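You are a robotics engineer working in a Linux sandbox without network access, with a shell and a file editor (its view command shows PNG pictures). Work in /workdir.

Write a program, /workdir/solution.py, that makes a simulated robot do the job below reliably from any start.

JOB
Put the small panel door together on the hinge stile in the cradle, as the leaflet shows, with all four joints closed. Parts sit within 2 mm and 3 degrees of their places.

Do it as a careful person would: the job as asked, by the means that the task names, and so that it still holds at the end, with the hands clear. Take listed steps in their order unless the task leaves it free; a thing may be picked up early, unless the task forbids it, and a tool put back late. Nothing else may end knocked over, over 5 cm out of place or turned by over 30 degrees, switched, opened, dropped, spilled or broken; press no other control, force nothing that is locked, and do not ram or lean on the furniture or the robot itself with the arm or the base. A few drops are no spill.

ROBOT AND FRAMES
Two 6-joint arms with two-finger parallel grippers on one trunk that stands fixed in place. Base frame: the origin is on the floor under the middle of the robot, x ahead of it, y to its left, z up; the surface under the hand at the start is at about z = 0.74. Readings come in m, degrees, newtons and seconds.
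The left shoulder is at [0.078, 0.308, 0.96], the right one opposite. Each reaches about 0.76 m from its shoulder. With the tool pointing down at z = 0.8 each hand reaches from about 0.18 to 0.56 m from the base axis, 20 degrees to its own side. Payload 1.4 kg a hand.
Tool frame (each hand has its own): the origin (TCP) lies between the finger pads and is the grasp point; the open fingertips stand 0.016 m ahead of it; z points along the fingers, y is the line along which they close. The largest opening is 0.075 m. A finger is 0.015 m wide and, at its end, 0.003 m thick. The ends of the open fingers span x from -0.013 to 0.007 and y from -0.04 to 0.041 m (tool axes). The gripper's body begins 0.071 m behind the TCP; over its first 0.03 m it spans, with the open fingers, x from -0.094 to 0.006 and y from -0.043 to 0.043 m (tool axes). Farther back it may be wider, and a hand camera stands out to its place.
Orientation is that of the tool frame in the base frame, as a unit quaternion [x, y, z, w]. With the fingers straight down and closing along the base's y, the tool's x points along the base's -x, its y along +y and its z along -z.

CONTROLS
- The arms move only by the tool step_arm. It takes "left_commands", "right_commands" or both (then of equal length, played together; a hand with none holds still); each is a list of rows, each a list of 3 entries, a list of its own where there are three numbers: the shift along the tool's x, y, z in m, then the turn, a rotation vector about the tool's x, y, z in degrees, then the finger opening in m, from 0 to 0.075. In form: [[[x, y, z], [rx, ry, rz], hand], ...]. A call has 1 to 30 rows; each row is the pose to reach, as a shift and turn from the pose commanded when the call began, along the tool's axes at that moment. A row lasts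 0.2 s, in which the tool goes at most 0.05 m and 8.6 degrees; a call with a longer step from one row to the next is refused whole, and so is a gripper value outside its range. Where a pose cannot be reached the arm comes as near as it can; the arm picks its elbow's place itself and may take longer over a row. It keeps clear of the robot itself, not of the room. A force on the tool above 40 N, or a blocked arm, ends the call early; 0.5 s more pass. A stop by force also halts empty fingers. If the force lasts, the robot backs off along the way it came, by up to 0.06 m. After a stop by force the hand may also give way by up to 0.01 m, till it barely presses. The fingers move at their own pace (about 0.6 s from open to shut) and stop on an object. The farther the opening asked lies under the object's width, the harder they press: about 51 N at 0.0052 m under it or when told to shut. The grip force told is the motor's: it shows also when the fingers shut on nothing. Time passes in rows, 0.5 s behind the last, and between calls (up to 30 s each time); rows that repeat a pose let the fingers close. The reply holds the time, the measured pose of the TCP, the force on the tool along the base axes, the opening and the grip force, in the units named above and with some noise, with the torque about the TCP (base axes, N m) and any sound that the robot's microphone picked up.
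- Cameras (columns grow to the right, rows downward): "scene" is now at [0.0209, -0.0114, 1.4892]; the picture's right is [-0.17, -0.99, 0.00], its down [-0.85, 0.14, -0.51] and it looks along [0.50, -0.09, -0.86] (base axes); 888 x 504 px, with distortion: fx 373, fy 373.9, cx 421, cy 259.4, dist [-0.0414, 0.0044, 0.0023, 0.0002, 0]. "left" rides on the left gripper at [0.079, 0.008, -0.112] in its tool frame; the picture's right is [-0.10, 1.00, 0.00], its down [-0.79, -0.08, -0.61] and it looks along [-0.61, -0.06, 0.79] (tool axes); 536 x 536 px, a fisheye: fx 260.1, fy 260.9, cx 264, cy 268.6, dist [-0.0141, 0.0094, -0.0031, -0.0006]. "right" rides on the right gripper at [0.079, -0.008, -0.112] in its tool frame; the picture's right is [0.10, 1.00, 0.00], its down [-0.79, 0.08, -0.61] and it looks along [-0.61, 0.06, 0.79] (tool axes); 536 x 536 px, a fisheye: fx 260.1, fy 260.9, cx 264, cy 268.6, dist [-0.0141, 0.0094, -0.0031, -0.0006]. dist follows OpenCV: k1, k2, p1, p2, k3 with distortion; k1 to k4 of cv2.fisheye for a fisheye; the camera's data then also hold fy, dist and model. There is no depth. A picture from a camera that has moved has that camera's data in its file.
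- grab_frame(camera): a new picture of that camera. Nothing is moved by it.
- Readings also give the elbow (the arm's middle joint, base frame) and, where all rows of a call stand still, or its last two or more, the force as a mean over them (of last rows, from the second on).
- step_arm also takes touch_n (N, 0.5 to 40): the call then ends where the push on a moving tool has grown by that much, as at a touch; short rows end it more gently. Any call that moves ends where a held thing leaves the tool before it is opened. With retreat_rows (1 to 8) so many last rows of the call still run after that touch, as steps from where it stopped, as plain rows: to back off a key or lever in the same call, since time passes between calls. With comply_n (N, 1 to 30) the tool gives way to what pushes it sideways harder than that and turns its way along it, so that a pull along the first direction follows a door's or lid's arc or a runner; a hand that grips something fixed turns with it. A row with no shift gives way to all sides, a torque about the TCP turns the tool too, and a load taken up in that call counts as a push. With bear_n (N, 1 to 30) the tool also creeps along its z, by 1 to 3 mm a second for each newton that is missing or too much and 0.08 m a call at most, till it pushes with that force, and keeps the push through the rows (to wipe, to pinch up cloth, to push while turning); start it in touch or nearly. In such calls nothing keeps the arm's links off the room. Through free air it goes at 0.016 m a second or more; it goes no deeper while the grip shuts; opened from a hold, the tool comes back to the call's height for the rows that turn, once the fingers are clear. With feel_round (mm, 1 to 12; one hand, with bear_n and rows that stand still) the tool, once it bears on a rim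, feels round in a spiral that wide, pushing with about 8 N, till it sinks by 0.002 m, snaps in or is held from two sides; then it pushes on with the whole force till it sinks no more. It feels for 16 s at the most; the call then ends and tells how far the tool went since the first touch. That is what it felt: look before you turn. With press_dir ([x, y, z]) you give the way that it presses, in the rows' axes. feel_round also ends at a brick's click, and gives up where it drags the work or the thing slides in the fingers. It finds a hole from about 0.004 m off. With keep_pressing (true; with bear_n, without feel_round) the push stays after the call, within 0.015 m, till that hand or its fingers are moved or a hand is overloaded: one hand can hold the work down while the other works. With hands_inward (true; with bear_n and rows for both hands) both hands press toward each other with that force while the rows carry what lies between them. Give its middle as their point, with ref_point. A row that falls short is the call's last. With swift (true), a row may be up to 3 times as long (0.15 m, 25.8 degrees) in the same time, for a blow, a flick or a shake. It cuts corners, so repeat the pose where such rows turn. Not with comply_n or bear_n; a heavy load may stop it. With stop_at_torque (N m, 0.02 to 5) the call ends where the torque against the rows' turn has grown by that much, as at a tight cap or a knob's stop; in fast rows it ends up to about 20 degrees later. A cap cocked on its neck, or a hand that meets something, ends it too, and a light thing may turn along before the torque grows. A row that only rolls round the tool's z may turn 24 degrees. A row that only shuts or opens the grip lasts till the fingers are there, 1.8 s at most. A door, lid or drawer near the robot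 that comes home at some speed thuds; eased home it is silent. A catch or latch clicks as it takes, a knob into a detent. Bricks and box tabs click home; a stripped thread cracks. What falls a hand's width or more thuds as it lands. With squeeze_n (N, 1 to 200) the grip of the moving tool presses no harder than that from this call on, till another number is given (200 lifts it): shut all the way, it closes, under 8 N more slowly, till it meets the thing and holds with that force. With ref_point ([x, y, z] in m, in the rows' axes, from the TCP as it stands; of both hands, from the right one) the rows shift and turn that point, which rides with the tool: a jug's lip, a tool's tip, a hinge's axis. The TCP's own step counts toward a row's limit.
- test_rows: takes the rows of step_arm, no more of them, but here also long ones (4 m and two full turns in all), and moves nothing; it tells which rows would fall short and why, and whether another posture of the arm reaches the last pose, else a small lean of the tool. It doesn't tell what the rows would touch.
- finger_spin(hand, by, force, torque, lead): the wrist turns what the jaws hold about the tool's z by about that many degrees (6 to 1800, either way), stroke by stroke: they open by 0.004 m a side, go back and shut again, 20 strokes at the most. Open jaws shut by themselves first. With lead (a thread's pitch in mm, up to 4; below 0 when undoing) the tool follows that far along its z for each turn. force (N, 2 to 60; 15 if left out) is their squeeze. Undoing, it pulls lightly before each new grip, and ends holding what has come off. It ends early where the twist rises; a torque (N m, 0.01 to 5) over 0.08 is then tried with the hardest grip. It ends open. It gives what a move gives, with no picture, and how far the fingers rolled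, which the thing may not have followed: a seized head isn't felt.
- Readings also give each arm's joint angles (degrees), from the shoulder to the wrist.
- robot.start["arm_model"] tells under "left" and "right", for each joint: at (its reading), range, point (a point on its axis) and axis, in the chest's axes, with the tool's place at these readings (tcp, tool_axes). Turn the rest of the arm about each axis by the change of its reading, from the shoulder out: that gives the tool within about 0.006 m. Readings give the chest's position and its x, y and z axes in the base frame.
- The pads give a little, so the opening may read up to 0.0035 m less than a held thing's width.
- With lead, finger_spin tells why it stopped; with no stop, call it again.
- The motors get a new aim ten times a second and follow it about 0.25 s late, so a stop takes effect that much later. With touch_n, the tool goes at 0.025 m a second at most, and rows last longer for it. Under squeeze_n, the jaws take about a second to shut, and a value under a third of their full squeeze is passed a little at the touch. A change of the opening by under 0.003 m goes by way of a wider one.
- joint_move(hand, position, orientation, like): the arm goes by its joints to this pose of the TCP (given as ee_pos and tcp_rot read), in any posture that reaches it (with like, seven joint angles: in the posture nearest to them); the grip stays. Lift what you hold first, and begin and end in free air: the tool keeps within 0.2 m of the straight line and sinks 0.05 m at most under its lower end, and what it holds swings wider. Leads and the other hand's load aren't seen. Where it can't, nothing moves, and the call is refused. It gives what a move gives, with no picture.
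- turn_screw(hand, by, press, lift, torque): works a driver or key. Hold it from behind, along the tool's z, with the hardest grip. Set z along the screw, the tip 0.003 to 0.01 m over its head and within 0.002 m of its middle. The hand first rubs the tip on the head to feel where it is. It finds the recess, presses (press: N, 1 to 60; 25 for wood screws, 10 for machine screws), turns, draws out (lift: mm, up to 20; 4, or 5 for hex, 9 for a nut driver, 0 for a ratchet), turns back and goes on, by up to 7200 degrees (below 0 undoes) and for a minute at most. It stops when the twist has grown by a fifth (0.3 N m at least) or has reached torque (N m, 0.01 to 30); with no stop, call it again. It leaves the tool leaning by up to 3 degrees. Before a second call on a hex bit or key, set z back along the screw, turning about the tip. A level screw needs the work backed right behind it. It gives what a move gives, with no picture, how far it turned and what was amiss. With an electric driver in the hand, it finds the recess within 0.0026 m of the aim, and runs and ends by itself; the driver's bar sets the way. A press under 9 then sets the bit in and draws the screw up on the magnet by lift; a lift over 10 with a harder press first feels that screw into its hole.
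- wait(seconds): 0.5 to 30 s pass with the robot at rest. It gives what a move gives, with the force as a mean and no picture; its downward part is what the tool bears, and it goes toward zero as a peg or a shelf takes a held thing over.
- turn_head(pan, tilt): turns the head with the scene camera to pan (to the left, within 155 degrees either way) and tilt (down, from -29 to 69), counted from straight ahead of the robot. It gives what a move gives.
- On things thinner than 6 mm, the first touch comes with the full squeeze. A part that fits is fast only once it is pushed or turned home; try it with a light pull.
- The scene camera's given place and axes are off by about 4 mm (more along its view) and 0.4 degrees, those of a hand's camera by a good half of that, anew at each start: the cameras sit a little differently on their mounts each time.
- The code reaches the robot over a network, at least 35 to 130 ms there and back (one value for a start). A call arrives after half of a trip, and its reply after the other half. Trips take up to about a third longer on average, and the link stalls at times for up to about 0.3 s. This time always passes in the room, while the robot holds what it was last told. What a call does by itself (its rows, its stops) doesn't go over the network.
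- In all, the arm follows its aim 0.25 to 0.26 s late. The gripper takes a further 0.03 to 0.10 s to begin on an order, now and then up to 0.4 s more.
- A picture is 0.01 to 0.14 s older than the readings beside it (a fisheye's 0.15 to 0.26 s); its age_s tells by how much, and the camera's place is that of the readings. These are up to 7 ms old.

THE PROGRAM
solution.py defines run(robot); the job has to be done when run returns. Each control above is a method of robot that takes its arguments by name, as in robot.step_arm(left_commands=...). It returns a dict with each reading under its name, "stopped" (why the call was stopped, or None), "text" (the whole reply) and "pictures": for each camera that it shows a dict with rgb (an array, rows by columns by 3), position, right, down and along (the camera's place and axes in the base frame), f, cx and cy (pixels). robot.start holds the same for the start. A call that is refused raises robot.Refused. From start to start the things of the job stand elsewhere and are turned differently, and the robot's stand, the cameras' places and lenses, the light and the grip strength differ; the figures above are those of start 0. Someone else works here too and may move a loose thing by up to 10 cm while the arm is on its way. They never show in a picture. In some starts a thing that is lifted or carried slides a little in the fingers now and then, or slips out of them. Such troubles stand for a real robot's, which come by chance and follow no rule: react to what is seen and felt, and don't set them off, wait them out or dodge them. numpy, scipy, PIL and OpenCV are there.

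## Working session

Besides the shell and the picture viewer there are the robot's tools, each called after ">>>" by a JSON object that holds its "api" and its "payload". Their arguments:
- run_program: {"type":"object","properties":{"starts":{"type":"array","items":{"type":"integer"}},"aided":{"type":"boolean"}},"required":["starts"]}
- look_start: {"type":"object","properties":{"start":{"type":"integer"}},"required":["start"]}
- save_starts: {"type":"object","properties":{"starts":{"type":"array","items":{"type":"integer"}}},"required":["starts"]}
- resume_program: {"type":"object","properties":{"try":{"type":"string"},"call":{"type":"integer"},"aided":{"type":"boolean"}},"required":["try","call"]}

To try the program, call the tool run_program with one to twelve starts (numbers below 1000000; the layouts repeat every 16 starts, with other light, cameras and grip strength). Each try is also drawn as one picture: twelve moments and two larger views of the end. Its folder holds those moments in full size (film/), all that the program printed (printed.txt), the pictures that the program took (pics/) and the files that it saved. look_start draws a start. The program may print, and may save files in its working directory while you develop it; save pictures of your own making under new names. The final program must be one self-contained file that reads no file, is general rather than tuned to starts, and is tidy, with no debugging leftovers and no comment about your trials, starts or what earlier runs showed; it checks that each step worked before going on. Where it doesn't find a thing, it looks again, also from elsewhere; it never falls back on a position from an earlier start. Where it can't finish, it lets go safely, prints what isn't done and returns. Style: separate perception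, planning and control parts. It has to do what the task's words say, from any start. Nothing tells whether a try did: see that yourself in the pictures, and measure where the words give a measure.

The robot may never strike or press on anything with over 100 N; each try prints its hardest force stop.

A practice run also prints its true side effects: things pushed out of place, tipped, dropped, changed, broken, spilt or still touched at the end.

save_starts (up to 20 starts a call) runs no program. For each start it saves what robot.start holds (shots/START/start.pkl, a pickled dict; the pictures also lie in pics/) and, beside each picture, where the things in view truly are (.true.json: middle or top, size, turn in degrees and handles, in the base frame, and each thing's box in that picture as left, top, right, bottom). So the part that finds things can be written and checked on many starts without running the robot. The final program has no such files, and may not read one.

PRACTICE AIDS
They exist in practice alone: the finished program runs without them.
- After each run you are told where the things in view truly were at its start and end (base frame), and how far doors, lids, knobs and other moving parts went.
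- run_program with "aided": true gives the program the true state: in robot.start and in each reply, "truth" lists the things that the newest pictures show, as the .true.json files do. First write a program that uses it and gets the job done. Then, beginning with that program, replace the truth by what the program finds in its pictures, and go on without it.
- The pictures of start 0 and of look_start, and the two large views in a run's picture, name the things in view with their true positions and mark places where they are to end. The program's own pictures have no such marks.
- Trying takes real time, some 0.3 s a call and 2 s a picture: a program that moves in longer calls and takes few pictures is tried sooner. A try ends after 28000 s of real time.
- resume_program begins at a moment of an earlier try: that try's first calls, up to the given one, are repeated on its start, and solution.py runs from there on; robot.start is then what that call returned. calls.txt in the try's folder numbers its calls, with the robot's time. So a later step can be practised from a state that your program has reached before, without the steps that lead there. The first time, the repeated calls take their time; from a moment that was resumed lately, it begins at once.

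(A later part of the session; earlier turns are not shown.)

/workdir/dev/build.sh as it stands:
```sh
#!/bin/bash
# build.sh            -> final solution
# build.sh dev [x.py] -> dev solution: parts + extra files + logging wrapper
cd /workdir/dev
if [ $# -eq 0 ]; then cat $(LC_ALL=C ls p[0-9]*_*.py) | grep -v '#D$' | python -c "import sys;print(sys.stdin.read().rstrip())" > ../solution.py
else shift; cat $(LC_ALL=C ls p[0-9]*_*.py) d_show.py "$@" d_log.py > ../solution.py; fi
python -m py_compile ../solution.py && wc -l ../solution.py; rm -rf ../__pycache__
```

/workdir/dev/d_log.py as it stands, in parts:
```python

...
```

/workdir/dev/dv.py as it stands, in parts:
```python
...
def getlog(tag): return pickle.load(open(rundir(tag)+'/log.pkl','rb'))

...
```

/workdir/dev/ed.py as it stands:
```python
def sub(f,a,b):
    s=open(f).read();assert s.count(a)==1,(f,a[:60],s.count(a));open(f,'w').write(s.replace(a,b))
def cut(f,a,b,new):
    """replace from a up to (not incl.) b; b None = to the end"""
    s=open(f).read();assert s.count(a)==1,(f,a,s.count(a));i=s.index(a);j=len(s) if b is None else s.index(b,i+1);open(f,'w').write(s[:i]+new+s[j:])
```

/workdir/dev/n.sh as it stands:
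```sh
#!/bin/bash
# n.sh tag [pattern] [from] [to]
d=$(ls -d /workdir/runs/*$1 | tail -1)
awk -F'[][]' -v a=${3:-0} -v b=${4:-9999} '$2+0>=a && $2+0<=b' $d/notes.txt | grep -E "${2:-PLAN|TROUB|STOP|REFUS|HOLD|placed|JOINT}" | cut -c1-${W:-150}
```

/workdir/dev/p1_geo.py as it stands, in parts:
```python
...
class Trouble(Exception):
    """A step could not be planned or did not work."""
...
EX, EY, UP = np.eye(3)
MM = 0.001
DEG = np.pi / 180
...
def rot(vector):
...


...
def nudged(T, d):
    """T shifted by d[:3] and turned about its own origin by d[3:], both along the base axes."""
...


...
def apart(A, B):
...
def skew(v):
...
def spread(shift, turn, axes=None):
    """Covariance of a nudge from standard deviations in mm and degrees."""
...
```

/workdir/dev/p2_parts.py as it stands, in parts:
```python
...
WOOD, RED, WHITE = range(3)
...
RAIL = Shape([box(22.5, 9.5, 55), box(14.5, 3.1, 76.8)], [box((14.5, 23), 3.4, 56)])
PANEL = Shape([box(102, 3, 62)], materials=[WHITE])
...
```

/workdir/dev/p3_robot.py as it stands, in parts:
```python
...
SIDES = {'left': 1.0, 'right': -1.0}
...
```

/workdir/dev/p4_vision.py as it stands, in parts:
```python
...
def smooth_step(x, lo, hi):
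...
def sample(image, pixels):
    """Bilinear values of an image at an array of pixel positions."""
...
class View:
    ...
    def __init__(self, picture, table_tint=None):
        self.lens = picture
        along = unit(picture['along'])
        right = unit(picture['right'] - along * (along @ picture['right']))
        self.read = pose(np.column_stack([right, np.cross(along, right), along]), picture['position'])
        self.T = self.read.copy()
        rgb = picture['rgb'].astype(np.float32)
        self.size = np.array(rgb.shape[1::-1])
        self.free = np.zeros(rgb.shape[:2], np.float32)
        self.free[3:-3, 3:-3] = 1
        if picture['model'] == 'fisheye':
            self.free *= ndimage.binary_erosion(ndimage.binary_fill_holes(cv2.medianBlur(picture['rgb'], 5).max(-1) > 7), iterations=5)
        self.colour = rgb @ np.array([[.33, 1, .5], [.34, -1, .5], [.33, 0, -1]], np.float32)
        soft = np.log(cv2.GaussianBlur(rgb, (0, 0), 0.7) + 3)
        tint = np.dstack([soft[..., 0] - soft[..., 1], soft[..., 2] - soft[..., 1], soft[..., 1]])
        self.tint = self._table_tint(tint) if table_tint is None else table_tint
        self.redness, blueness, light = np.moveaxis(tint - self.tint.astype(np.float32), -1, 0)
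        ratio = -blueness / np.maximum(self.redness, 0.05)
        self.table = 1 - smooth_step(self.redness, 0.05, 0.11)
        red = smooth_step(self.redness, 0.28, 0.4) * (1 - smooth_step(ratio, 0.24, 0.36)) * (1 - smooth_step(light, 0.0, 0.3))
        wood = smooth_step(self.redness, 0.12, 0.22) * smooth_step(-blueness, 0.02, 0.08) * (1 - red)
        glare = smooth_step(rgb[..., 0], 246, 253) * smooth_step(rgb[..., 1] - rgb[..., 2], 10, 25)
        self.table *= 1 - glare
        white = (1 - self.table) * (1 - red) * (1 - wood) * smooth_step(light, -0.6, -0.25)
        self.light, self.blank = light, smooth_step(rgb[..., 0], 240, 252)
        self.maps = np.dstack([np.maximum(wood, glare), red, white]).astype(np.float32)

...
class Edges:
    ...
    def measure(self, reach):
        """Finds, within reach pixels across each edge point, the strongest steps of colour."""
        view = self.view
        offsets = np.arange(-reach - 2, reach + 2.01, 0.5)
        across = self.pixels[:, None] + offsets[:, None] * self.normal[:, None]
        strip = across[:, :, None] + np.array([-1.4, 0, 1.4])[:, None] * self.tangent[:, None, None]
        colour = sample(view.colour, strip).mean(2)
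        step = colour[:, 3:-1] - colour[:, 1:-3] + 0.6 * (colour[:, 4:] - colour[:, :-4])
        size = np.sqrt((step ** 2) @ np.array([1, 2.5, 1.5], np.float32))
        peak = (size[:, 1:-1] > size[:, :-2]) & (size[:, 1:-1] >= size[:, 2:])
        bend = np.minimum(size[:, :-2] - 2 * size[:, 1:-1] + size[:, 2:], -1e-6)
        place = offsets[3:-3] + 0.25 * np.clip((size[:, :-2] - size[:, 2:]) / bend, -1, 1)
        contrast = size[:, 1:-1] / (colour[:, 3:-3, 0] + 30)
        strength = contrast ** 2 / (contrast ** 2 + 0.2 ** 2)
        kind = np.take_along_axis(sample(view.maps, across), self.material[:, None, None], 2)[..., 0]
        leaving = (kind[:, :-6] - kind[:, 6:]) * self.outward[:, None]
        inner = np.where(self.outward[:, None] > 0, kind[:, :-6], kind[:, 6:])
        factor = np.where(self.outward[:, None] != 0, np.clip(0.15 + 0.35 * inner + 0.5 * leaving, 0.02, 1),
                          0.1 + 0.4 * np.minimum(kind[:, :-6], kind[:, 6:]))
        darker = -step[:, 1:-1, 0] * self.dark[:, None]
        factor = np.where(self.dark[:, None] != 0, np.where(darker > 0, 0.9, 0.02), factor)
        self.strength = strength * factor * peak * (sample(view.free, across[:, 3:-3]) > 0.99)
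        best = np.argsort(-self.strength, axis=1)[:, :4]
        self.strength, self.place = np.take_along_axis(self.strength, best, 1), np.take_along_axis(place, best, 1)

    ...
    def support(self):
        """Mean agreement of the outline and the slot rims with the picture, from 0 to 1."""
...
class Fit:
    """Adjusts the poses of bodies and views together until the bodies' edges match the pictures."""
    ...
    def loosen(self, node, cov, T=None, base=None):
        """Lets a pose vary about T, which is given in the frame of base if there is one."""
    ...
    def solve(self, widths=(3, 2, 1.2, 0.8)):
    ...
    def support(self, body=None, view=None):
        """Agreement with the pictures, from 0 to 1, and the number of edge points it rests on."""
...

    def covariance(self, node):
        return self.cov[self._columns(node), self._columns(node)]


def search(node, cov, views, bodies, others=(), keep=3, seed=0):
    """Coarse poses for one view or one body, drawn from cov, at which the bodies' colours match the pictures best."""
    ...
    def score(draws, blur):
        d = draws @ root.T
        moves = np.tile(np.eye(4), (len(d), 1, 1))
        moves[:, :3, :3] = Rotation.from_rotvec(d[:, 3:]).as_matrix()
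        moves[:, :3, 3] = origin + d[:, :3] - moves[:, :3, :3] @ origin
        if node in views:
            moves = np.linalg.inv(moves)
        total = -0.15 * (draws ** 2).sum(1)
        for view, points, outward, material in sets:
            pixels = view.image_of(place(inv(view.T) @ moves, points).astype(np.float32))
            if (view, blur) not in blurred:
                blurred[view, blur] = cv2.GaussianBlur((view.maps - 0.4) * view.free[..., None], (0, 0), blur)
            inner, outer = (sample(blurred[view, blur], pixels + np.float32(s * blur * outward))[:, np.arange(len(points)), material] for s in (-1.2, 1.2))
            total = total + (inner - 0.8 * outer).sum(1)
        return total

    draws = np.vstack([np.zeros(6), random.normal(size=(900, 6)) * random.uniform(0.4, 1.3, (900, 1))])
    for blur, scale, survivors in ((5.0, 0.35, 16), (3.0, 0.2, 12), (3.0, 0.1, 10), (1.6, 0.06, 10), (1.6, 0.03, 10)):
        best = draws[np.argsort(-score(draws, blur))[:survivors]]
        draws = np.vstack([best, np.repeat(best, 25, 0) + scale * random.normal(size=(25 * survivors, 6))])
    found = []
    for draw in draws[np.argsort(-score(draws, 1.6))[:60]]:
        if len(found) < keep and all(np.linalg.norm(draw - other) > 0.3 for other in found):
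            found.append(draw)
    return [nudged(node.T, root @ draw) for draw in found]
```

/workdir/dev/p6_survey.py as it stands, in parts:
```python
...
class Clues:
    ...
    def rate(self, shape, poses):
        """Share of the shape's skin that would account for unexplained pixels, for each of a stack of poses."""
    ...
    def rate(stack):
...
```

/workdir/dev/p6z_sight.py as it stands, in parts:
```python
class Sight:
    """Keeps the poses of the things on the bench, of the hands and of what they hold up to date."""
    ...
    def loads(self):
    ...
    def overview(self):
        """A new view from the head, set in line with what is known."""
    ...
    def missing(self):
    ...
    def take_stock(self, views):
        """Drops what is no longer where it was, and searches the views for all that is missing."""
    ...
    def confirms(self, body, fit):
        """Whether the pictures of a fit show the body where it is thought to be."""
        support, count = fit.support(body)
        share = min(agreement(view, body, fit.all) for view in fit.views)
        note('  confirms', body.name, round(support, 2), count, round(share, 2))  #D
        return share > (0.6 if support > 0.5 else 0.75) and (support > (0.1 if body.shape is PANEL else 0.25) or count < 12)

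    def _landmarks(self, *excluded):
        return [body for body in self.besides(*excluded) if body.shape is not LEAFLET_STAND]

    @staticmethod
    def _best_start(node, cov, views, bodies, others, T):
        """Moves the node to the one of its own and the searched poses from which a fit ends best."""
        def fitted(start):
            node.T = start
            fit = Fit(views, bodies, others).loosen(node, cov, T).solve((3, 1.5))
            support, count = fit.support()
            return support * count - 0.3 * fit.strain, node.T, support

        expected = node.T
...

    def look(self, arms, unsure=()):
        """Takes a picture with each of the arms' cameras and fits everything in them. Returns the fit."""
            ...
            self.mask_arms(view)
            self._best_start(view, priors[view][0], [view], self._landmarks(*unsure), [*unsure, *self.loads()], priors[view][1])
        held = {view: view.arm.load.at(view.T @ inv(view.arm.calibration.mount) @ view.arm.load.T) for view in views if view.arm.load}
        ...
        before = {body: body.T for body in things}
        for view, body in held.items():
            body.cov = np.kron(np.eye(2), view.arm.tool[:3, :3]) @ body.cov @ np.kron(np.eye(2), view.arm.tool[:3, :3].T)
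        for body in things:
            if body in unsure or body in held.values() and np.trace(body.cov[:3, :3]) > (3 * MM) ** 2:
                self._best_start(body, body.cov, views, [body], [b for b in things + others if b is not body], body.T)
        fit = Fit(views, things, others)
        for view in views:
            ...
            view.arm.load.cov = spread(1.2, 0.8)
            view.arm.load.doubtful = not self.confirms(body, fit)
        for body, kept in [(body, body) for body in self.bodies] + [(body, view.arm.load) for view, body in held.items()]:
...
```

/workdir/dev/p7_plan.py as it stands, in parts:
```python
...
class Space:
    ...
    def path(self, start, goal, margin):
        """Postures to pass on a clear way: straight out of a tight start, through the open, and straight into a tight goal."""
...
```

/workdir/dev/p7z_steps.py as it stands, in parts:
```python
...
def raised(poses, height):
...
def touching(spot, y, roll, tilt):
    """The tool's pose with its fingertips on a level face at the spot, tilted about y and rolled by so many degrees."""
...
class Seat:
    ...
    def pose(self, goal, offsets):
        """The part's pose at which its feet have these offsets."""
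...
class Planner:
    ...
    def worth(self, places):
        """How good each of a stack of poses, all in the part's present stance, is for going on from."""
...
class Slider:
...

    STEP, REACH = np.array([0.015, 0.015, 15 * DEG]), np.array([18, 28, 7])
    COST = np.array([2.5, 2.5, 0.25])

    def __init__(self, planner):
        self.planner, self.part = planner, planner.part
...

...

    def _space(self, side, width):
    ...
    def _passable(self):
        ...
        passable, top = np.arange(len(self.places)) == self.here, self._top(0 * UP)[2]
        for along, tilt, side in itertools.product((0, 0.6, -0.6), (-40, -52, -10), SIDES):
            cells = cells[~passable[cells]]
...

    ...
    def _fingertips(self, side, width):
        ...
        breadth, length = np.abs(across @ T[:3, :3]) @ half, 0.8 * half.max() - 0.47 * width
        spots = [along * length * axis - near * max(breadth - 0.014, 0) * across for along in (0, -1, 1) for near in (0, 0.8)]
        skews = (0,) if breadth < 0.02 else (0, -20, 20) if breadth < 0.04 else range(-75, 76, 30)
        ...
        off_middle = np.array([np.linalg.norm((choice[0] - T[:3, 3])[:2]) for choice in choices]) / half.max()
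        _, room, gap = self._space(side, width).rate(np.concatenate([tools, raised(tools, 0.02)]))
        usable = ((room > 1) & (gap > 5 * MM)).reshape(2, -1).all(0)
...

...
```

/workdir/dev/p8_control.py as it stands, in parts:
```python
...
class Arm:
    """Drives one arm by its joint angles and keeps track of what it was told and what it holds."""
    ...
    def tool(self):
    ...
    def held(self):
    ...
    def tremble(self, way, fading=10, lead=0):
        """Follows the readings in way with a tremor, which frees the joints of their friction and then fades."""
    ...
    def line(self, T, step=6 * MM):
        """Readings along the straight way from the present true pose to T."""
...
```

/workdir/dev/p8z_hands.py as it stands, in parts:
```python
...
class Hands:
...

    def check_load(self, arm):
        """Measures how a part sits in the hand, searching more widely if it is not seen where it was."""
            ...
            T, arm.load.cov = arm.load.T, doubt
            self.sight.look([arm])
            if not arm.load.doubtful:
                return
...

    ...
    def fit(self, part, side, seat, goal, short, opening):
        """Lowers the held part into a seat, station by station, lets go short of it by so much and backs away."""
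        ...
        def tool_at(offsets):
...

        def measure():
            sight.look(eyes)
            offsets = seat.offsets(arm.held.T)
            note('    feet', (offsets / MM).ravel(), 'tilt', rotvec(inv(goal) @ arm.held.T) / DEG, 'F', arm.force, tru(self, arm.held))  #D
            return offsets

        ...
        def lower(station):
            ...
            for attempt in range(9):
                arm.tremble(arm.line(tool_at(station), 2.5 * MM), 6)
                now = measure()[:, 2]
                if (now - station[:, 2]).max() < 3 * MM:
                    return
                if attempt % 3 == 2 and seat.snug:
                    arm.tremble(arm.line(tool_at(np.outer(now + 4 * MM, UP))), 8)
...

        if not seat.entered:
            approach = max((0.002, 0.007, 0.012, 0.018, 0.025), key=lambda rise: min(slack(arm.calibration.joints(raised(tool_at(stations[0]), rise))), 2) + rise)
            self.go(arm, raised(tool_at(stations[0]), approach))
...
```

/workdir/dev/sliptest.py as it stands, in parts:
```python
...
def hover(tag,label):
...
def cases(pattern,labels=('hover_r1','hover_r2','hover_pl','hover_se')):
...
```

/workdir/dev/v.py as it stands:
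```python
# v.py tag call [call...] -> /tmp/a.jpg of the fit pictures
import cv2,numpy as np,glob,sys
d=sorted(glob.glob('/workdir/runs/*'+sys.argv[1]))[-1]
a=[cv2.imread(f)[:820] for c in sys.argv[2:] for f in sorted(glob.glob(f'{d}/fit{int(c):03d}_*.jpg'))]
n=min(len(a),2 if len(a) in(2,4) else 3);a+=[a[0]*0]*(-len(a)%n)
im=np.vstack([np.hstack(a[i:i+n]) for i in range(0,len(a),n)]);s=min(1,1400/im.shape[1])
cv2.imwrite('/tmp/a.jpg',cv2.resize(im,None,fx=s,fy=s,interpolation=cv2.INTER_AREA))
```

```bash
cd /workdir/dev; PYTHONPATH=. python - <<'E'
from ed import *
sub('p4_vision.py','''                blurred[view, blur] = cv2.GaussianBlur((view.maps - 0.4) * view.free[..., None], (0, 0), blur)
            inner, outer = (sample(blurred[view, blur], pixels + np.float32(s * blur * outward))[:, np.arange(len(points)), material] for s in (-1.2, 1.2))
            total = total + (inner - 0.8 * outer).sum(1)
''','''                blurred[view, blur] = cv2.GaussianBlur(np.dstack([(view.maps - 0.4) * view.free[..., None], view.light]), (0, 0), blur)
            inner, outer = (sample(blurred[view, blur], pixels + np.float32(s * blur * outward)) for s in (-1.2, 1.2))
            total = total + (inner - 0.8 * outer)[:, np.arange(len(points)), material].sum(1)
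            if (material == WHITE).all():
                total = total + (np.tanh(5 * np.abs(inner - outer)[..., 3]) * sample(view.free, pixels)).sum(1)
''')
sub('p4_vision.py','''    def covariance(self, node):''','''    def weakest(self, body):
        """The least agreement with any picture that shows enough of the body; the panel's pale edges count for more."""
        supports = [support for support, count in (self.support(body, view) for view in self.views) if count > 25]
        return min(supports, default=1.0) * (1.6 if body.shape is PANEL else 1)

    def covariance(self, node):''')
sub('p6z_sight.py','''        for view, body in held.items():
            body.cov = np.kron(np.eye(2), view.arm.tool[:3, :3]) @ body.cov @ np.kron(np.eye(2), view.arm.tool[:3, :3].T)
        for body in things:
            if body in unsure or body in held.values() and np.trace(body.cov[:3, :3]) > (3 * MM) ** 2:
                self._best_start(body, body.cov, views, [body], [b for b in things + others if b is not body], body.T)
''','''        for body in unsure:
            self._best_start(body, body.cov, views, [body], [b for b in things + others if b is not body], body.T)
        for view, body in held.items():
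            self._follow_slip(view.arm, body, views, [b for b in things + others if b is not body])
''')
sub('p6z_sight.py','''    def look(self, arms, unsure=()):''','''    def _follow_slip(self, arm, body, views, others):
        """Sets a held body where the views show it, in case it has slid or pivoted between the pads."""
        axes, expected = np.kron(np.eye(2), arm.tool[:3, :3]), body.T
        body.cov = axes @ body.cov @ axes.T
        if Fit(views, [body], others).loosen(body, body.cov).solve((2.5, 1.2)).weakest(body) < 0.33:
            lever = np.block([[np.eye(3), -skew(arm.load.T[:3, 3])], [np.zeros((3, 3)), np.eye(3)]])
            body.T, body.cov = expected, body.cov + axes @ lever @ spread([8, 1.5, 8], [1.5, 14, 1.5]) @ (axes @ lever).T
            self._best_start(body, body.cov, views, [body], others, expected)

    def look(self, arms, unsure=()):''')
sub('p6z_sight.py',"view.arm.load.doubtful = not self.confirms(body, fit)","view.arm.load.doubtful = not self.confirms(body, fit) or fit.weakest(body) < 0.15")
E
cat >> sliptest.py <<'E'
E
python - <<'E'
from sliptest import *
rng=np.random.default_rng(0)
for tag,label in cases('017*'):
    job,arm,eyes=hover(tag,label);T=arm.load.T;out=[];t=time.time()
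    for k,(a,d) in enumerate(((0,0),(4,3),(8,6),(-15,5),(22,3),(-22,10),(0,12))):
        ph=rng.uniform(0,6.3)
        arm.load.T=pose(rot(EY*a*DEG),[d*MM*np.cos(ph),0,d*MM*np.sin(ph)])@T;arm.load.cov=spread(1.2,.8);cal={e:copy.deepcopy(e.calibration) for e in eyes}
        st=[(b,b.T,b.cov) for b in job.sight.bodies]
        f=job.sight.look(eyes);b=f.bodies[-1];e=apart(arm.load.T,T)
        out.append(f'{f.weakest(b):.2f} {e[0]/MM:4.1f} {e[1]/DEG:4.1f}'+('D' if arm.load.doubtful else '!' if e[0]>2.5*MM or e[1]>1.5*DEG else ' '))
        for e in eyes: e.calibration=cal[e]
        for b,x,c in st: b.T,b.cov=x,c
    print(tag[-2:],label[-2:],'|'.join(out),round(time.time()-t))
E
```

```text
56 r1 0.43  0.0  0.0 |0.42  0.1  0.3 |0.44  0.0  0.0 |0.43  0.0  0.0 |0.43  0.0  0.0 |0.43  0.0  0.0 |0.33 14.4  0.2! 10
56 r2 0.59  0.0  0.0 |0.59  0.1  0.2 |0.59  0.0  0.0 |0.59  0.0  0.0 |0.59  0.0  0.0 |0.59  0.0  0.0 |0.39 12.9  0.3! 9
56 pl 0.25  7.6  1.3!|0.30  8.7  0.4!|0.31  8.8  0.3!|0.46  9.5  0.2!|0.23 14.5  3.6!|0.10 22.4  0.8D|0.31  9.0  0.2! 11
56 se 0.59  0.0  0.0 |0.59  0.0  0.0 |0.60  0.1  0.0 |0.59  0.1  0.0 |0.59  0.0  0.0 |0.06  0.6  1.0D|0.59  0.0  0.0  12
57 r1 0.60  0.0  0.0 |0.60  0.1  0.3 |0.60  0.0  0.0 |0.60  0.0  0.0 |0.60  0.0  0.0 |0.60  0.0  0.0 |0.39 12.0  0.1! 10
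57 r2 0.50  0.0  0.0 |0.52  0.4  0.5 |0.51  0.0  0.1 |0.51  0.1  0.1 |0.08  8.4 14.9D|0.51  0.0  0.1 |0.50  0.0  0.0  10
57 pl 0.55  0.8  0.0 |0.56  1.8  0.1 |0.56  1.7  0.1 |0.56  1.9  0.2 |0.56  1.9  0.1 |0.55  1.5  0.0 |0.56  2.1  0.2  10
57 se 0.49  0.0  0.0 |0.44  2.2  0.3 |0.44  2.2  0.3 |0.39  0.1  0.6 |0.35  1.9  0.7 |0.45  0.3  0.4 |0.50  0.0  0.0  11
58 r1 0.39  0.0  0.0 |0.37  0.1  0.4 |0.39  0.0  0.0 |0.39  0.0  0.0 |0.39  0.0  0.0 |0.39  0.0  0.0 |0.39  0.0  0.0  17
58 r2 0.41  0.1  0.0 |0.41  0.1  0.0 |0.42  0.1  0.0 |0.41  0.1  0.0 |0.42  0.1  0.0 |0.42  0.1  0.0 |0.42  0.1  0.0  10
58 pl 0.38  0.0  0.0 |0.38  0.0  0.0 |0.38  0.1  0.0 |0.38  0.1  0.0 |0.38  0.1  0.0 |0.38  0.2  0.0 |0.38  0.2  0.0  10
58 se 0.38  0.0  0.0 |0.38  0.0  0.0 |0.38  0.0  0.0 |0.31  1.7  1.7!|0.36  1.6  2.0!|0.38  2.2  0.2 |0.38  0.0  0.0  14
59 r1 0.57  0.0  0.0 |0.56  0.1  0.3 |0.57  0.0  0.0 |0.57  0.0  0.0 |0.57  0.0  0.0 |0.57  0.0  0.0 |0.57  0.0  0.0  10
59 r2 0.63  0.0  0.0 |0.63  0.0  0.2 |0.63  0.0  0.0 |0.63  0.0  0.0 |0.63  0.0  0.0 |0.63  0.0  0.0 |0.34 13.2  0.1! 9
59 pl 0.52  0.2  0.0 |0.52  0.8  0.1 |0.52  0.8  0.1 |0.51  1.3  0.1 |0.51  1.1  0.1 |0.52  0.6  0.0 |0.39  8.7  0.5! 11
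59 se 0.59  0.0  0.0 |0.60  0.1  0.0 |0.60  0.1  0.0 |0.59  0.1  0.0 |0.59  0.1  0.0 |0.59  0.1  0.0 |0.59  0.1  0.0  13
60 r1 0.53  0.0  0.1 |0.53  0.0  0.1 |0.53  0.0  0.1 |0.53  0.0  0.1 |0.53  0.0  0.1 |0.53  0.0  0.1 |0.53  0.0  0.1  11
60 r2 0.52  0.1  0.2 |0.52  0.1  0.4 |0.51  0.1  0.2 |0.52  0.1  0.2 |0.52  0.1  0.2 |0.52  0.1  0.2 |0.51  0.1  0.2  14
60 pl 0.44  0.1  0.0 |0.44  0.2  0.0 |0.44  0.2  0.0 |0.44  0.1  0.0 |0.44  0.1  0.0 |0.44  0.1  0.0 |0.44  0.3  0.0  11
60 se 0.56  0.0  0.0 |0.56  0.0  0.0 |0.56  0.0  0.0 |0.56  0.0  0.0 |0.56  0.0  0.0 |0.56  0.0  0.0 |0.56  0.0  0.0  11
62 r1 0.49  0.0  0.1 |0.49  0.0  0.3 |0.49  0.0  0.1 |0.49  0.0  0.1 |0.49  0.0  0.1 |0.49  0.0  0.1 |0.49  0.0  0.1  15
62 r2 0.39  0.1  0.1 |0.41  0.1  0.2 |0.39  0.1  0.1 |0.39  0.0  0.1 |0.40  0.0  0.1 |0.20  4.0  3.2!|0.40  0.1  0.1  10
62 pl 0.48  0.1  0.0 |0.48  0.2  0.0 |0.48  0.1  0.0 |0.48  0.1  0.0 |0.48  0.1  0.0 |0.48  0.1  0.0 |0.48  0.0  0.0  11
62 se 0.41  0.0  0.0 |0.41  0.0  0.0 |0.41  0.0  0.0 |0.41  0.0  0.0 |0.41  0.0  0.0 |0.41  0.0  0.0 |0.41  0.0  0.0  15
```

```bash
cd /workdir/dev; PYTHONPATH=. python - <<'E'
from ed import *
cut('p6z_sight.py','''    @staticmethod
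    def _best_start''','    def look(self','''    def _follow_slip(self, arm, body, views, others):
        """Sets a held body where the views show it, in case it has slid or pivoted between the pads."""
        axes, expected = np.kron(np.eye(2), arm.tool[:3, :3]), body.T
        body.cov = axes @ body.cov @ axes.T
        near = Fit(views, [body], others).loosen(body, body.cov).solve((3, 1.5))
        if near.weakest(body) < 0.55:
            lever = axes @ np.block([[np.eye(3), -skew(arm.load.T[:3, 3])], [np.zeros((3, 3)), np.eye(3)]])
            wide, worth, kept, body.T = body.cov + lever @ spread([8, 1.5, 8], [1.5, 14, 1.5]) @ lever.T, near.worth(), body.T, expected
            if align(body, wide, views, [body], others) > 1.1 * worth:
                body.cov = wide
            else:
                body.T = kept

''')
sub('p6z_sight.py',"self._best_start(view, priors[view][0], [view], self._landmarks(*unsure), [*unsure, *self.loads()], priors[view][1])","align(view, priors[view][0], [view], self._landmarks(*unsure), [*unsure, *self.loads()], priors[view][1])")
sub('p6z_sight.py',"self._best_start(body, body.cov, views, [body], [b for b in things + others if b is not body], body.T)","align(body, body.cov, views, [body], [b for b in things + others if b is not body])")
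sub('p4_vision.py','''    def weakest(self, body):''','''    def worth(self):
        """How much of the pictures is explained, less what that strains the expectations."""
        support, count = self.support()
        return support * count - 0.3 * self.strain

    def weakest(self, body):''')
sub('p4_vision.py','''    return [nudged(node.T, root @ draw) for draw in found]

''','''    return [nudged(node.T, root @ draw) for draw in found]


def align(node, cov, views, bodies, others, mean=None):
    """Moves a view or a body to the best fit that starts from its own pose or a searched one. Returns that fit's worth."""
    def fitted(start):
        node.T = start
        fit = Fit(views, bodies, others).loosen(node, cov, expected if mean is None else mean).solve((3, 1.5))
        return fit.worth(), node.T, fit.support()[0]

    expected = node.T
    trials = [fitted(expected)]
    if trials[0][2] < 0.5 or np.trace(cov[:3, :3]) > (9 * MM) ** 2:
        node.T = expected
        trials += [fitted(start) for start in search(node, cov, views, bodies, others, keep=2)]
    worth, node.T, _ = max(trials, key=lambda trial: trial[0])
    return worth

''')
E
cat > /tmp/st.py <<'E'
import sys;sys.path.insert(0,'/workdir/dev')
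from sliptest import *
rng=np.random.default_rng(0)
for tag,label in cases(sys.argv[1]):
    job,arm,eyes=hover(tag,label);T=arm.load.T;out=[];t=time.time();bad=False
    for k,(a,d) in enumerate(((0,0),(4,3),(8,6),(-15,5),(22,3),(-22,10),(0,12),(0,6))):
        ph=rng.uniform(0,6.3)
        arm.load.T=pose(rot(EY*a*DEG),[d*MM*np.cos(ph),0,d*MM*np.sin(ph)])@T;arm.load.cov=spread(1.2,.8);cal={e:copy.deepcopy(e.calibration) for e in eyes}
        st=[(b,b.T,b.cov) for b in job.sight.bodies]
        f=job.sight.look(eyes);b=f.bodies[-1];e=apart(arm.load.T,T)
        out.append(f'{f.weakest(b):.2f} {e[0]/MM:4.1f} {e[1]/DEG:4.1f}'+('D' if arm.load.doubtful else '!' if e[0]>2.5*MM or e[1]>1.5*DEG else ' '));bad|=out[-1][-1]!=' '
        for e in eyes: e.calibration=cal[e]
        for b,x,c in st: b.T,b.cov=x,c
    if bad: print(tag[-2:],label[-2:],'|'.join(out),round(time.time()-t))
E
python /tmp/st.py '017*'; W=170 ./n.sh 017_start56 'feet|station|placed' 290 362 | head -14
```

```text
56 pl 0.18  0.2  0.0 |0.46  9.5  0.2!|0.24 14.4  3.7!|0.24 14.4  3.7!|0.23 14.6  3.6!|0.22 20.6  0.4!|0.46 10.7  0.1!|0.46  8.3  0.1! 13
57 r2 0.50  0.0  0.0 |0.51  0.0  0.0 |0.50  0.0  0.1 |0.50  0.0  0.1 |0.06  2.9 21.1D|0.51  0.1  0.1 |0.50  0.0  0.0 |0.51  0.0  0.1  13
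57 se 0.49  0.0  0.0 |0.44  2.2  0.3 |0.44  2.2  0.3 |0.43  2.2  0.3 |0.49  0.0  0.0 |0.26 13.3  1.6!|0.43  2.2  0.3 |0.48  0.4  0.2  15
58 se 0.38  0.0  0.0 |0.38  0.0  0.0 |0.38  0.0  0.0 |0.38  2.3  0.2 |0.21  5.4  1.8!|0.31  1.7  1.7!|0.27  2.0  1.6!|0.38  0.0  0.0  19
[293]     feet [  5.9   0.4 162.    5.9  -0.6 162.6] tilt [-0.3 -0.2 -0.3] F [-0.8 -0.4 -1.1] est-true [ 0.   0.2 -9.7] tilt 0
[297]     feet [  1.1   1.3 133.7   1.1   1.  135. ] tilt [-0.1 -0.4 -0.1] F [ 1.   0.  -1.1] est-true [ -0.    0.5 -10.7] tilt 1
[301]     feet [  0.8  -1.4 147.6   0.8  -0.7 148.6] tilt [ 0.1 -0.3  0.2] F [ 0.5  0.5 -0.8] est-true [  0.5   0.2 -10.9] tilt 0
[305]     feet [ -0.9   2.3 147.7  -0.9   1.7 146.8] tilt [ 0.1  0.2 -0.2] F [ 2.6  0.5 -0.7] est-true [ 0.1  1.3 -8.7] tilt 0
[309]     feet [  0.9   0.1 144.2   0.9  -1.  144.3] tilt [-0.2 -0.  -0.3] F [2.2 0.2 0.2] est-true [ 0.2  0.5 -8.7] tilt 0
[309]   station [131. 131.]
[312]     feet [  0.8  -0.5 133.2   0.8   0.1 134. ] tilt [ 0.1 -0.2  0.2] F [-0.7  0.4 -2. ] est-true [-0.2  0.4 -7.4] tilt 0
[312]   station [122. 126.]
[315]     feet [  0.1   0.9 131.9   0.1   0.9 134.8] tilt [ 0.1 -0.8  0. ] F [ 0.7  0.2 -0.4] est-true [ 0.6  0.8 -5.7] tilt 1
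[319]     feet [ -1.1   0.6 131.5  -1.1   0.4 134.7] tilt [ 0.3 -0.9 -0. ] F [ 1.5  0.1 -0.3] est-true [ 0.7  1.5 -2.9] tilt 1
[323]     feet [  0.4   0.1 120.5   0.3   0.3 126.2] tilt [-0.  -1.6  0. ] F [ 0.2 -0.6 -1.2] est-true [ 0.7  1.  -0.7] tilt 1
[323]   station [112. 120.]
[326]     feet [  0.1   3.6 118.4   0.    2.1 125.1] tilt [ 0.1 -1.9 -0.4] F [ 0.8 -0.1 -0.8] est-true [ 0.8  1.3 -0.3] tilt 2
[330]     feet [ -0.3  -0.1 112.9  -0.5   0.1 121.7] tilt [ 0.  -2.5  0.1] F [ 0.6 -0.1 -1.5] est-true [0.4 0.6 0.2] tilt 2
```

```bash
cd /workdir/dev; PYTHONPATH=. python - <<'E'
from ed import *
cut('p6z_sight.py','''    def _follow_slip''','    def look(self','''    def _follow_slip(self, arm, body, views, others):
        """Sets a held body where the views show it, in case it has slid or pivoted between the pads."""
        axes, expected = np.kron(np.eye(2), arm.tool[:3, :3]), body.T
        lever, cov = axes @ np.block([[np.eye(3), -skew(arm.load.T[:3, 3])], [np.zeros((3, 3)), np.eye(3)]]), axes @ body.cov @ axes.T
        near = Fit(views, [body], others).loosen(body, cov).solve((3, 1.5))
        trials = [(1.1 * near.worth(), body.T, cov)]
        for slide, pivot in ((9, 2), (5, 15)) * (near.weakest(body) < 0.5):
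            body.T, wide = expected, cov + lever @ spread([slide, 1, slide], [1, pivot, 1]) @ lever.T
            trials.append((align(body, wide, views, [body], others), body.T, wide))
        _, body.T, body.cov = max(trials, key=lambda trial: trial[0])

''')
sub('p4_vision.py',"return min(supports, default=1.0) * (1.6 if body.shape is PANEL else 1)","return float(min(supports, default=1.0)) * (1.6 if body.shape is PANEL else 1)")
E
python /tmp/st.py '017*'
```

```text
56 pl 0.18  0.2  0.0 |0.46  9.4  0.2!|0.24 14.3  3.8!|0.19 15.2  4.3!|0.24 14.3  3.7!|0.22 20.3  0.4!|0.46 10.7  0.1!|0.46  8.3  0.1! 16
58 se 0.38  0.0  0.0 |0.38  0.0  0.0 |0.38  0.0  0.0 |0.38  2.2  0.3 |0.21  5.3  1.8!|0.30  1.7  1.7!|0.38  0.0  0.0 |0.38  0.0  0.0  20
59 pl 0.52  0.2  0.0 |0.51  1.0  0.1 |0.52  0.8  0.1 |0.51  1.2  0.1 |0.51  1.3  0.1 |0.26 29.8  0.6!|0.52  1.0  0.1 |0.51  1.1  0.1  14
59 se 0.59  0.0  0.0 |0.60  0.1  0.0 |0.59  0.1  0.0 |0.60  0.1  0.0 |0.59  0.1  0.0 |0.60  0.1  0.0 |0.38 11.6  0.2!|0.17  4.5  0.1! 14
60 se 0.56  0.0  0.0 |0.56  0.0  0.0 |0.56  0.0  0.0 |0.56  0.0  0.0 |0.56  0.0  0.0 |0.44 11.3  0.1!|0.56  0.0  0.0 |0.56  0.3  0.1  14
```

```bash
cd /workdir/dev; python v.py 017_start56 309; grep -n "def _follow_slip" -A12 p6z_sight.py | head -16
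```

```text
87:    def _follow_slip(self, arm, body, views, others):
88-        """Sets a held body where the views show it, in case it has slid or pivoted between the pads."""
89-        axes, expected = np.kron(np.eye(2), arm.tool[:3, :3]), body.T
90-        lever, cov = axes @ np.block([[np.eye(3), -skew(arm.load.T[:3, 3])], [np.zeros((3, 3)), np.eye(3)]]), axes @ body.cov @ axes.T
91-        near = Fit(views, [body], others).loosen(body, cov).solve((3, 1.5))
92-        trials = [(1.1 * near.worth(), body.T, cov)]
93-        for slide, pivot in ((9, 2), (5, 15)) * (near.weakest(body) < 0.5):
94-            body.T, wide = expected, cov + lever @ spread([slide, 1, slide], [1, pivot, 1]) @ lever.T
95-            trials.append((align(body, wide, views, [body], others), body.T, wide))
96-        _, body.T, body.cov = max(trials, key=lambda trial: trial[0])
97-
98-    def look(self, arms, unsure=()):
99-        """Takes a picture with each of the arms' cameras and fits everything in them. Returns the fit."""
```

View /tmp/a.jpg

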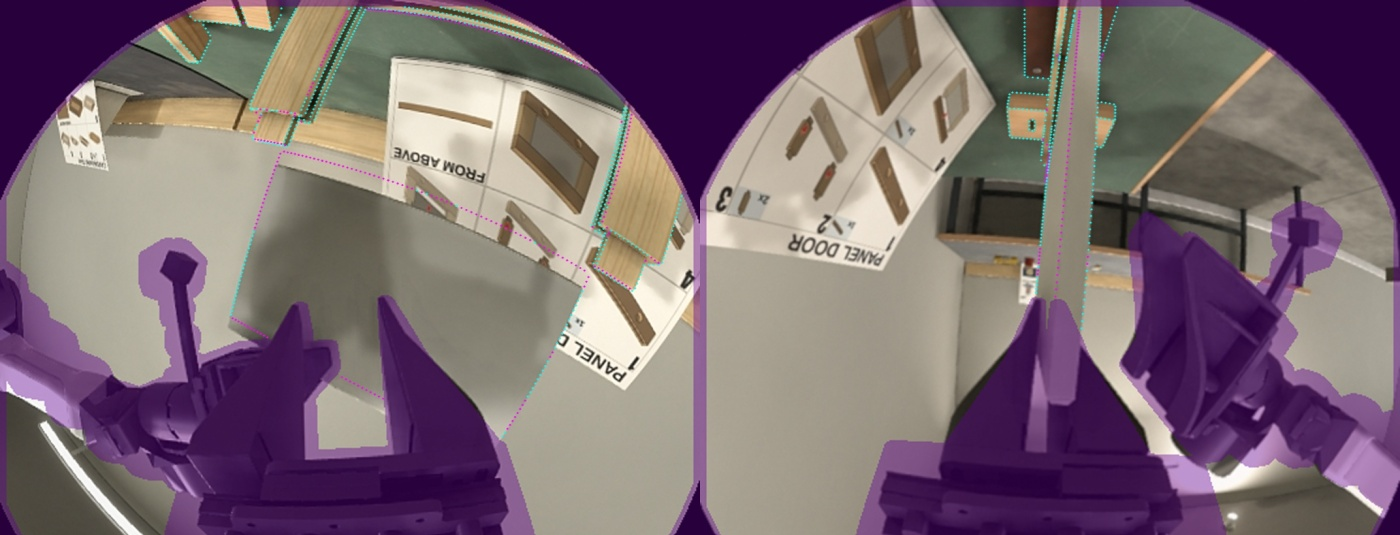

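```bash
cd /workdir/dev; PYTHONPATH=. python - <<'E'
from ed import *
sub('p4_vision.py',"smooth_step(light, -0.6, -0.25)","smooth_step(light, -1.1, -0.6)")
sub('p4_vision.py','''            total = total + (inner - 0.8 * outer)[:, np.arange(len(points)), material].sum(1)
            if (material == WHITE).all():
                total = total + (np.tanh(5 * np.abs(inner - outer)[..., 3]) * sample(view.free, pixels)).sum(1)
''','''            fits = (inner - 0.8 * outer)[:, np.arange(len(points)), material]
            if (material == WHITE).all():
                fits = np.maximum(fits, inner[..., WHITE] * 1.8 * np.tanh(6 * np.abs(inner - outer)[..., 3]) * sample(view.free, pixels))
            total = total + fits.sum(1)
''')
sub('p4_vision.py','''        inner = np.where(self.outward[:, None] > 0''','''        leaving = np.where(self.material[:, None] == WHITE, np.maximum(leaving, 0), leaving)
        inner = np.where(self.outward[:, None] > 0''')
E
python /tmp/st.py '017*'; ls; cat t2.py | head -30
```

```text
56 pl 0.47  9.5  0.2!|0.48  9.6  0.2!|0.47  9.2  0.2!|0.47  9.2  0.2!|0.24 14.3  3.7!|0.25 14.6  3.7!|0.47 10.8  0.1!|0.48  8.3  0.1! 14
58 se 0.38  0.0  0.0 |0.38  0.0  0.0 |0.38  0.0  0.0 |0.38  2.2  0.3 |0.21  5.1  1.8!|0.29  1.7  1.7!|0.38  0.0  0.0 |0.38  0.0  0.0  20
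59 se 0.60  0.1  0.0 |0.60  0.1  0.0 |0.59  0.1  0.0 |0.60  0.1  0.0 |0.59  0.1  0.0 |0.59  0.1  0.0 |0.38 11.6  0.2!|0.17  4.5  0.1! 14
60 se 0.56  0.0  0.0 |0.56  0.0  0.0 |0.56  0.0  0.0 |0.57  0.0  0.0 |0.56  0.0  0.0 |0.44  7.7  0.1!|0.56  0.0  0.0 |0.56  0.3  0.1  13
build.sh
col.py
d_log.py
d_show.py
dv.py
e.py
e1.py
e2.py
e3.py
e4.py
e5.py
e6.py
e7.py
e8.py
e9.py
ed.py
geo.py
kin0.py
layouts.pkl
mklay.py
mont.py
n.sh
ov.py
p1_geo.py
p2_parts.py
p3_robot.py
p4_vision.py
p5_calib.py
p6_survey.py
p6z_sight.py
p7_plan.py
p7z_steps.py
p8_control.py
p8z_hands.py
p9_job.py
plantest.py
probe.py
replay.py
slidetest.py
slips.py
sliptest.py
t.py
t2.py
v.py
vis0.py
from dv import *
v=View(getlog(f'start45')[-1][2]['pictures']['scene']);bench=find_bench(v);K=[find('c',CRADLE,[v],[],bench)]
c=Clues(v,K,bench)
for T in rough_poses([c],LEAFLET,K): print(T[:3,3],T[:3,0],c.rate(LEAFLET,T[None]))
print(v.maps[150,300],v.maps[150,350],v.redness[150,350],v.lens['rgb'][150,350],v.tint)
cv2.imwrite('/tmp/b.png',np.hstack([v.lens['rgb'][:300,150:600,::-1],v.maps[:300,150:600,::-1]*255]))
```

```bash
cd /workdir/dev; PYTHONPATH=. python - <<'E'
from ed import *
sub('p6z_sight.py',"(1.1 * near.worth(), body.T, cov)","(near.worth() + 5, body.T, cov)")
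sub('p7z_steps.py',"(0, 0.6, -0.6), (-40, -52, -10), SIDES)","(0, 0.6, -0.6), (-43, -30, -10), SIDES)")
cut('p7z_steps.py',"        spots = [along * length * axis","        _, room, gap = self._space(side, width).rate(np.concatenate([tools, raised(tools, 0.02)]))",
'''        spots = [along * length * axis - near * max(breadth - 0.014, 0) * across for along in (0, -1, 1) for near in (0, 0.7, 1.15)]
        skews = (0,) if breadth < 0.02 else (0, -20, 20) if breadth < 0.04 else range(-75, 76, 30)
        turns = ([(np.cross(UP, across), skew, roll) for skew in skews for roll in (0, 180)] if width else
                 [(np.cross(UP, outward), 0, roll) for roll in (0, -45, 45, -75, 75, -105, 105)])
        choices = [(spot, turn, tilt) for spot, turn, tilt in itertools.product(map(self._top, spots), turns, self.TILTS)
                   if abs(turn[2]) in (0, 45, 180) or tilt >= -20]
        tools = np.array([touching(spot, rot(UP * skew * DEG) @ y, roll, tilt) for spot, (y, skew, roll), tilt in choices])
        off_middle = np.array([np.linalg.norm((choice[0] - T[:3, 3])[:2]) for choice in choices]) / half.max()
''')
sub('p7z_steps.py',"    COST = np.array([2.5, 2.5, 0.25])\n","    COST = np.array([2.5, 2.5, 0.25])\n    TILTS = (0, -20, -32, -39, -43)  # Tilted farther, the fingers touch with their smooth backs instead of their pads.\n")
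sub('p8z_hands.py','''            sight.look(eyes)
            offsets = seat.offsets(arm.held.T)
''','''            sight.look(eyes)
            if arm.load.doubtful:
                self.check_load(arm, eyes)
            offsets = seat.offsets(arm.held.T)
''')
sub('p8z_hands.py','''        measure()
        if arm.load.doubtful:
            raise Trouble(f'the {part.name} is not as it should be in the hand')
''','''        measure()
''')
sub('p8z_hands.py','''    def check_load(self, arm):''','''    def check_load(self, arm, eyes=None):''')
sub('p8z_hands.py','''            self.sight.look([arm])
            if not arm.load.doubtful:''','''            self.sight.look(eyes or [arm])
            if not arm.load.doubtful:''')
sub('p8z_hands.py','''                arm.tremble(arm.line(tool_at(station), 2.5 * MM), 6)
                now = measure()[:, 2]
                if (now - station[:, 2]).max() < 3 * MM:
                    return
''','''                arm.tremble(arm.line(tool_at(station - 2 * MM * UP * (not seat.snug)), 2.5 * MM), 6)
                now = measure()[:, 2]
                if (now - station[:, 2]).max() < (3 if len(eyes) == 2 and attempt < 6 else 5.5 if attempt or not seat.snug else 3) * MM:
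                    return
''')
sub('p8z_hands.py',"(0.002, 0.007, 0.012, 0.018, 0.025), key","(0.002, 0.007, 0.012, 0.018, 0.025, 0.035), key")
E
cat > surveytest.py <<'E'
from dv import *
import dv
dv.note=lambda *a:None
NAMES={'door rail':'rail','plywood panel':'panel','plain stile':'stile','rail rest':'rail rest','panel rest':'panel rest','hinge stile':'cradle'}
def one(tag):
    L=getlog(tag);i=next(i for i,(n,k,r) in enumerate(L) if n=='grab_frame' and k['camera']=='scene')
    last=[r for n,k,r in L[:i] if 'left_ee_pos' in r][-1]
    class R: start=last;grab_frame=staticmethod(lambda camera:L[i][2])
    s=Sight(R,{side:Arm(R,side) for side in SIDES});s.take_stock([s.overview()])
    T=L[i][2].get('truth',[]);T=T if isinstance(T,list) else T['things'];out=[]
    for t in T:
        if t['name'] in NAMES:
            d=[np.linalg.norm((b.T[:3,3]-t['centre'])[:2]) for b in s.bodies if b.name.startswith(NAMES[t['name']]) and ('rest' in b.name)==('rest' in t['name'])]
            if min(d,default=1)>.013: out.append(f"{t['name']} {min(d,default=1)*1e3:.0f}")
    print(tag,s.missing(),out,[b.name for b in s.bodies if b.doubtful and b.shape is RAIL],flush=True)
for d in sorted(glob.glob('/workdir/runs/'+sys.argv[1])): one(os.path.basename(d))
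E
(python surveytest.py '016*' > /tmp/s1 2>&1 & python surveytest.py '017*' >/tmp/s2 2>&1; wait); cat /tmp/s1 /tmp/s2
```

```text
016_start48 [] [] []
016_start49 [] ['door rail 24'] ['rail 2']
016_start50 [] [] []
016_start51 [] [] ['rail 2']
016_start52 [] [] []
016_start53 [] [] []
016_start54 [] [] ['rail 1', 'rail 2']
016_start55 [] [] []
017_start56 [] ['door rail 20'] ['rail 2']
017_start57 [] [] []
017_start58 [] [] ['rail 2']
017_start59 [] [] []
017_start60 [] ['door rail 19', 'plywood panel 13', 'panel rest 13'] ['rail 2']
017_start62 [] [] ['rail 2']
017_start63 [] [] []
```

```bash
cd /workdir/dev; W=150 ./n.sh 017_start56 'discover|stock|confirms|groove|TROUB' 0 72; ./build.sh dev
```

```text
[6] stock 
[6] discover cradle ([0.66, 0.69, 171.0, 1.43], array([633.1,  -3.7, 797. ]), array([-0., -0., 10.]))
[6] discover leaflet ([0.86, 0.55, 152.0, 1.49], array([800.8, -62.9, 782.8]), array([ 0.1, -5.1,  8.6]))
[6] discover panel rest ([0.68, 0.75, 215.0, 1.5], array([ 431. , -209.7,  754.5]), array([-0. ,  0.1, 10. ]))
[6] discover rail rest ([0.96, 0.87, 62.0, 1.91], array([831.3, 208.6, 755. ]), array([-0., -0., 10.]))
[6] discover rail 1 ([0.94, 0.59, 39.0, 1.6], array([588.2, 173.9, 749.5]), array([ 0., 10., -0.]))
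[6] discover rail 2 ([0.51, 0.55, 39.0, 1.11], array([584.9, 146.9, 749.5]), array([ 0., 10., -0.]))
[33] groove rail 1 0.0 true 0
[39] discover rail 2 ([0.45, 0.41, 242.0, 0.9], array([584.9, 147.8, 750.4]), array([-0. , 10. ,  0.1]))
[45] groove rail 2 1.0 true 1.0
[50]   confirms rail 1 0.0 138 0.93
[50] TROUBLE the rail 1 is not where it was
[56] stock panel rest:1.00 panel:1.00 stile:1.00 rail rest:1.00 rail 1:1.00 rail 2:1.00
[62] discover rail 1 ([0.56, 0.64, 286.0, 1.19], array([573.7, 169.8, 769.1]), array([ 0., 10., -0.]))
[72] groove rail 1 1.0 true 1.0
[72] groove rail 2 3.0 true 1.0
2470 ../solution.py
```

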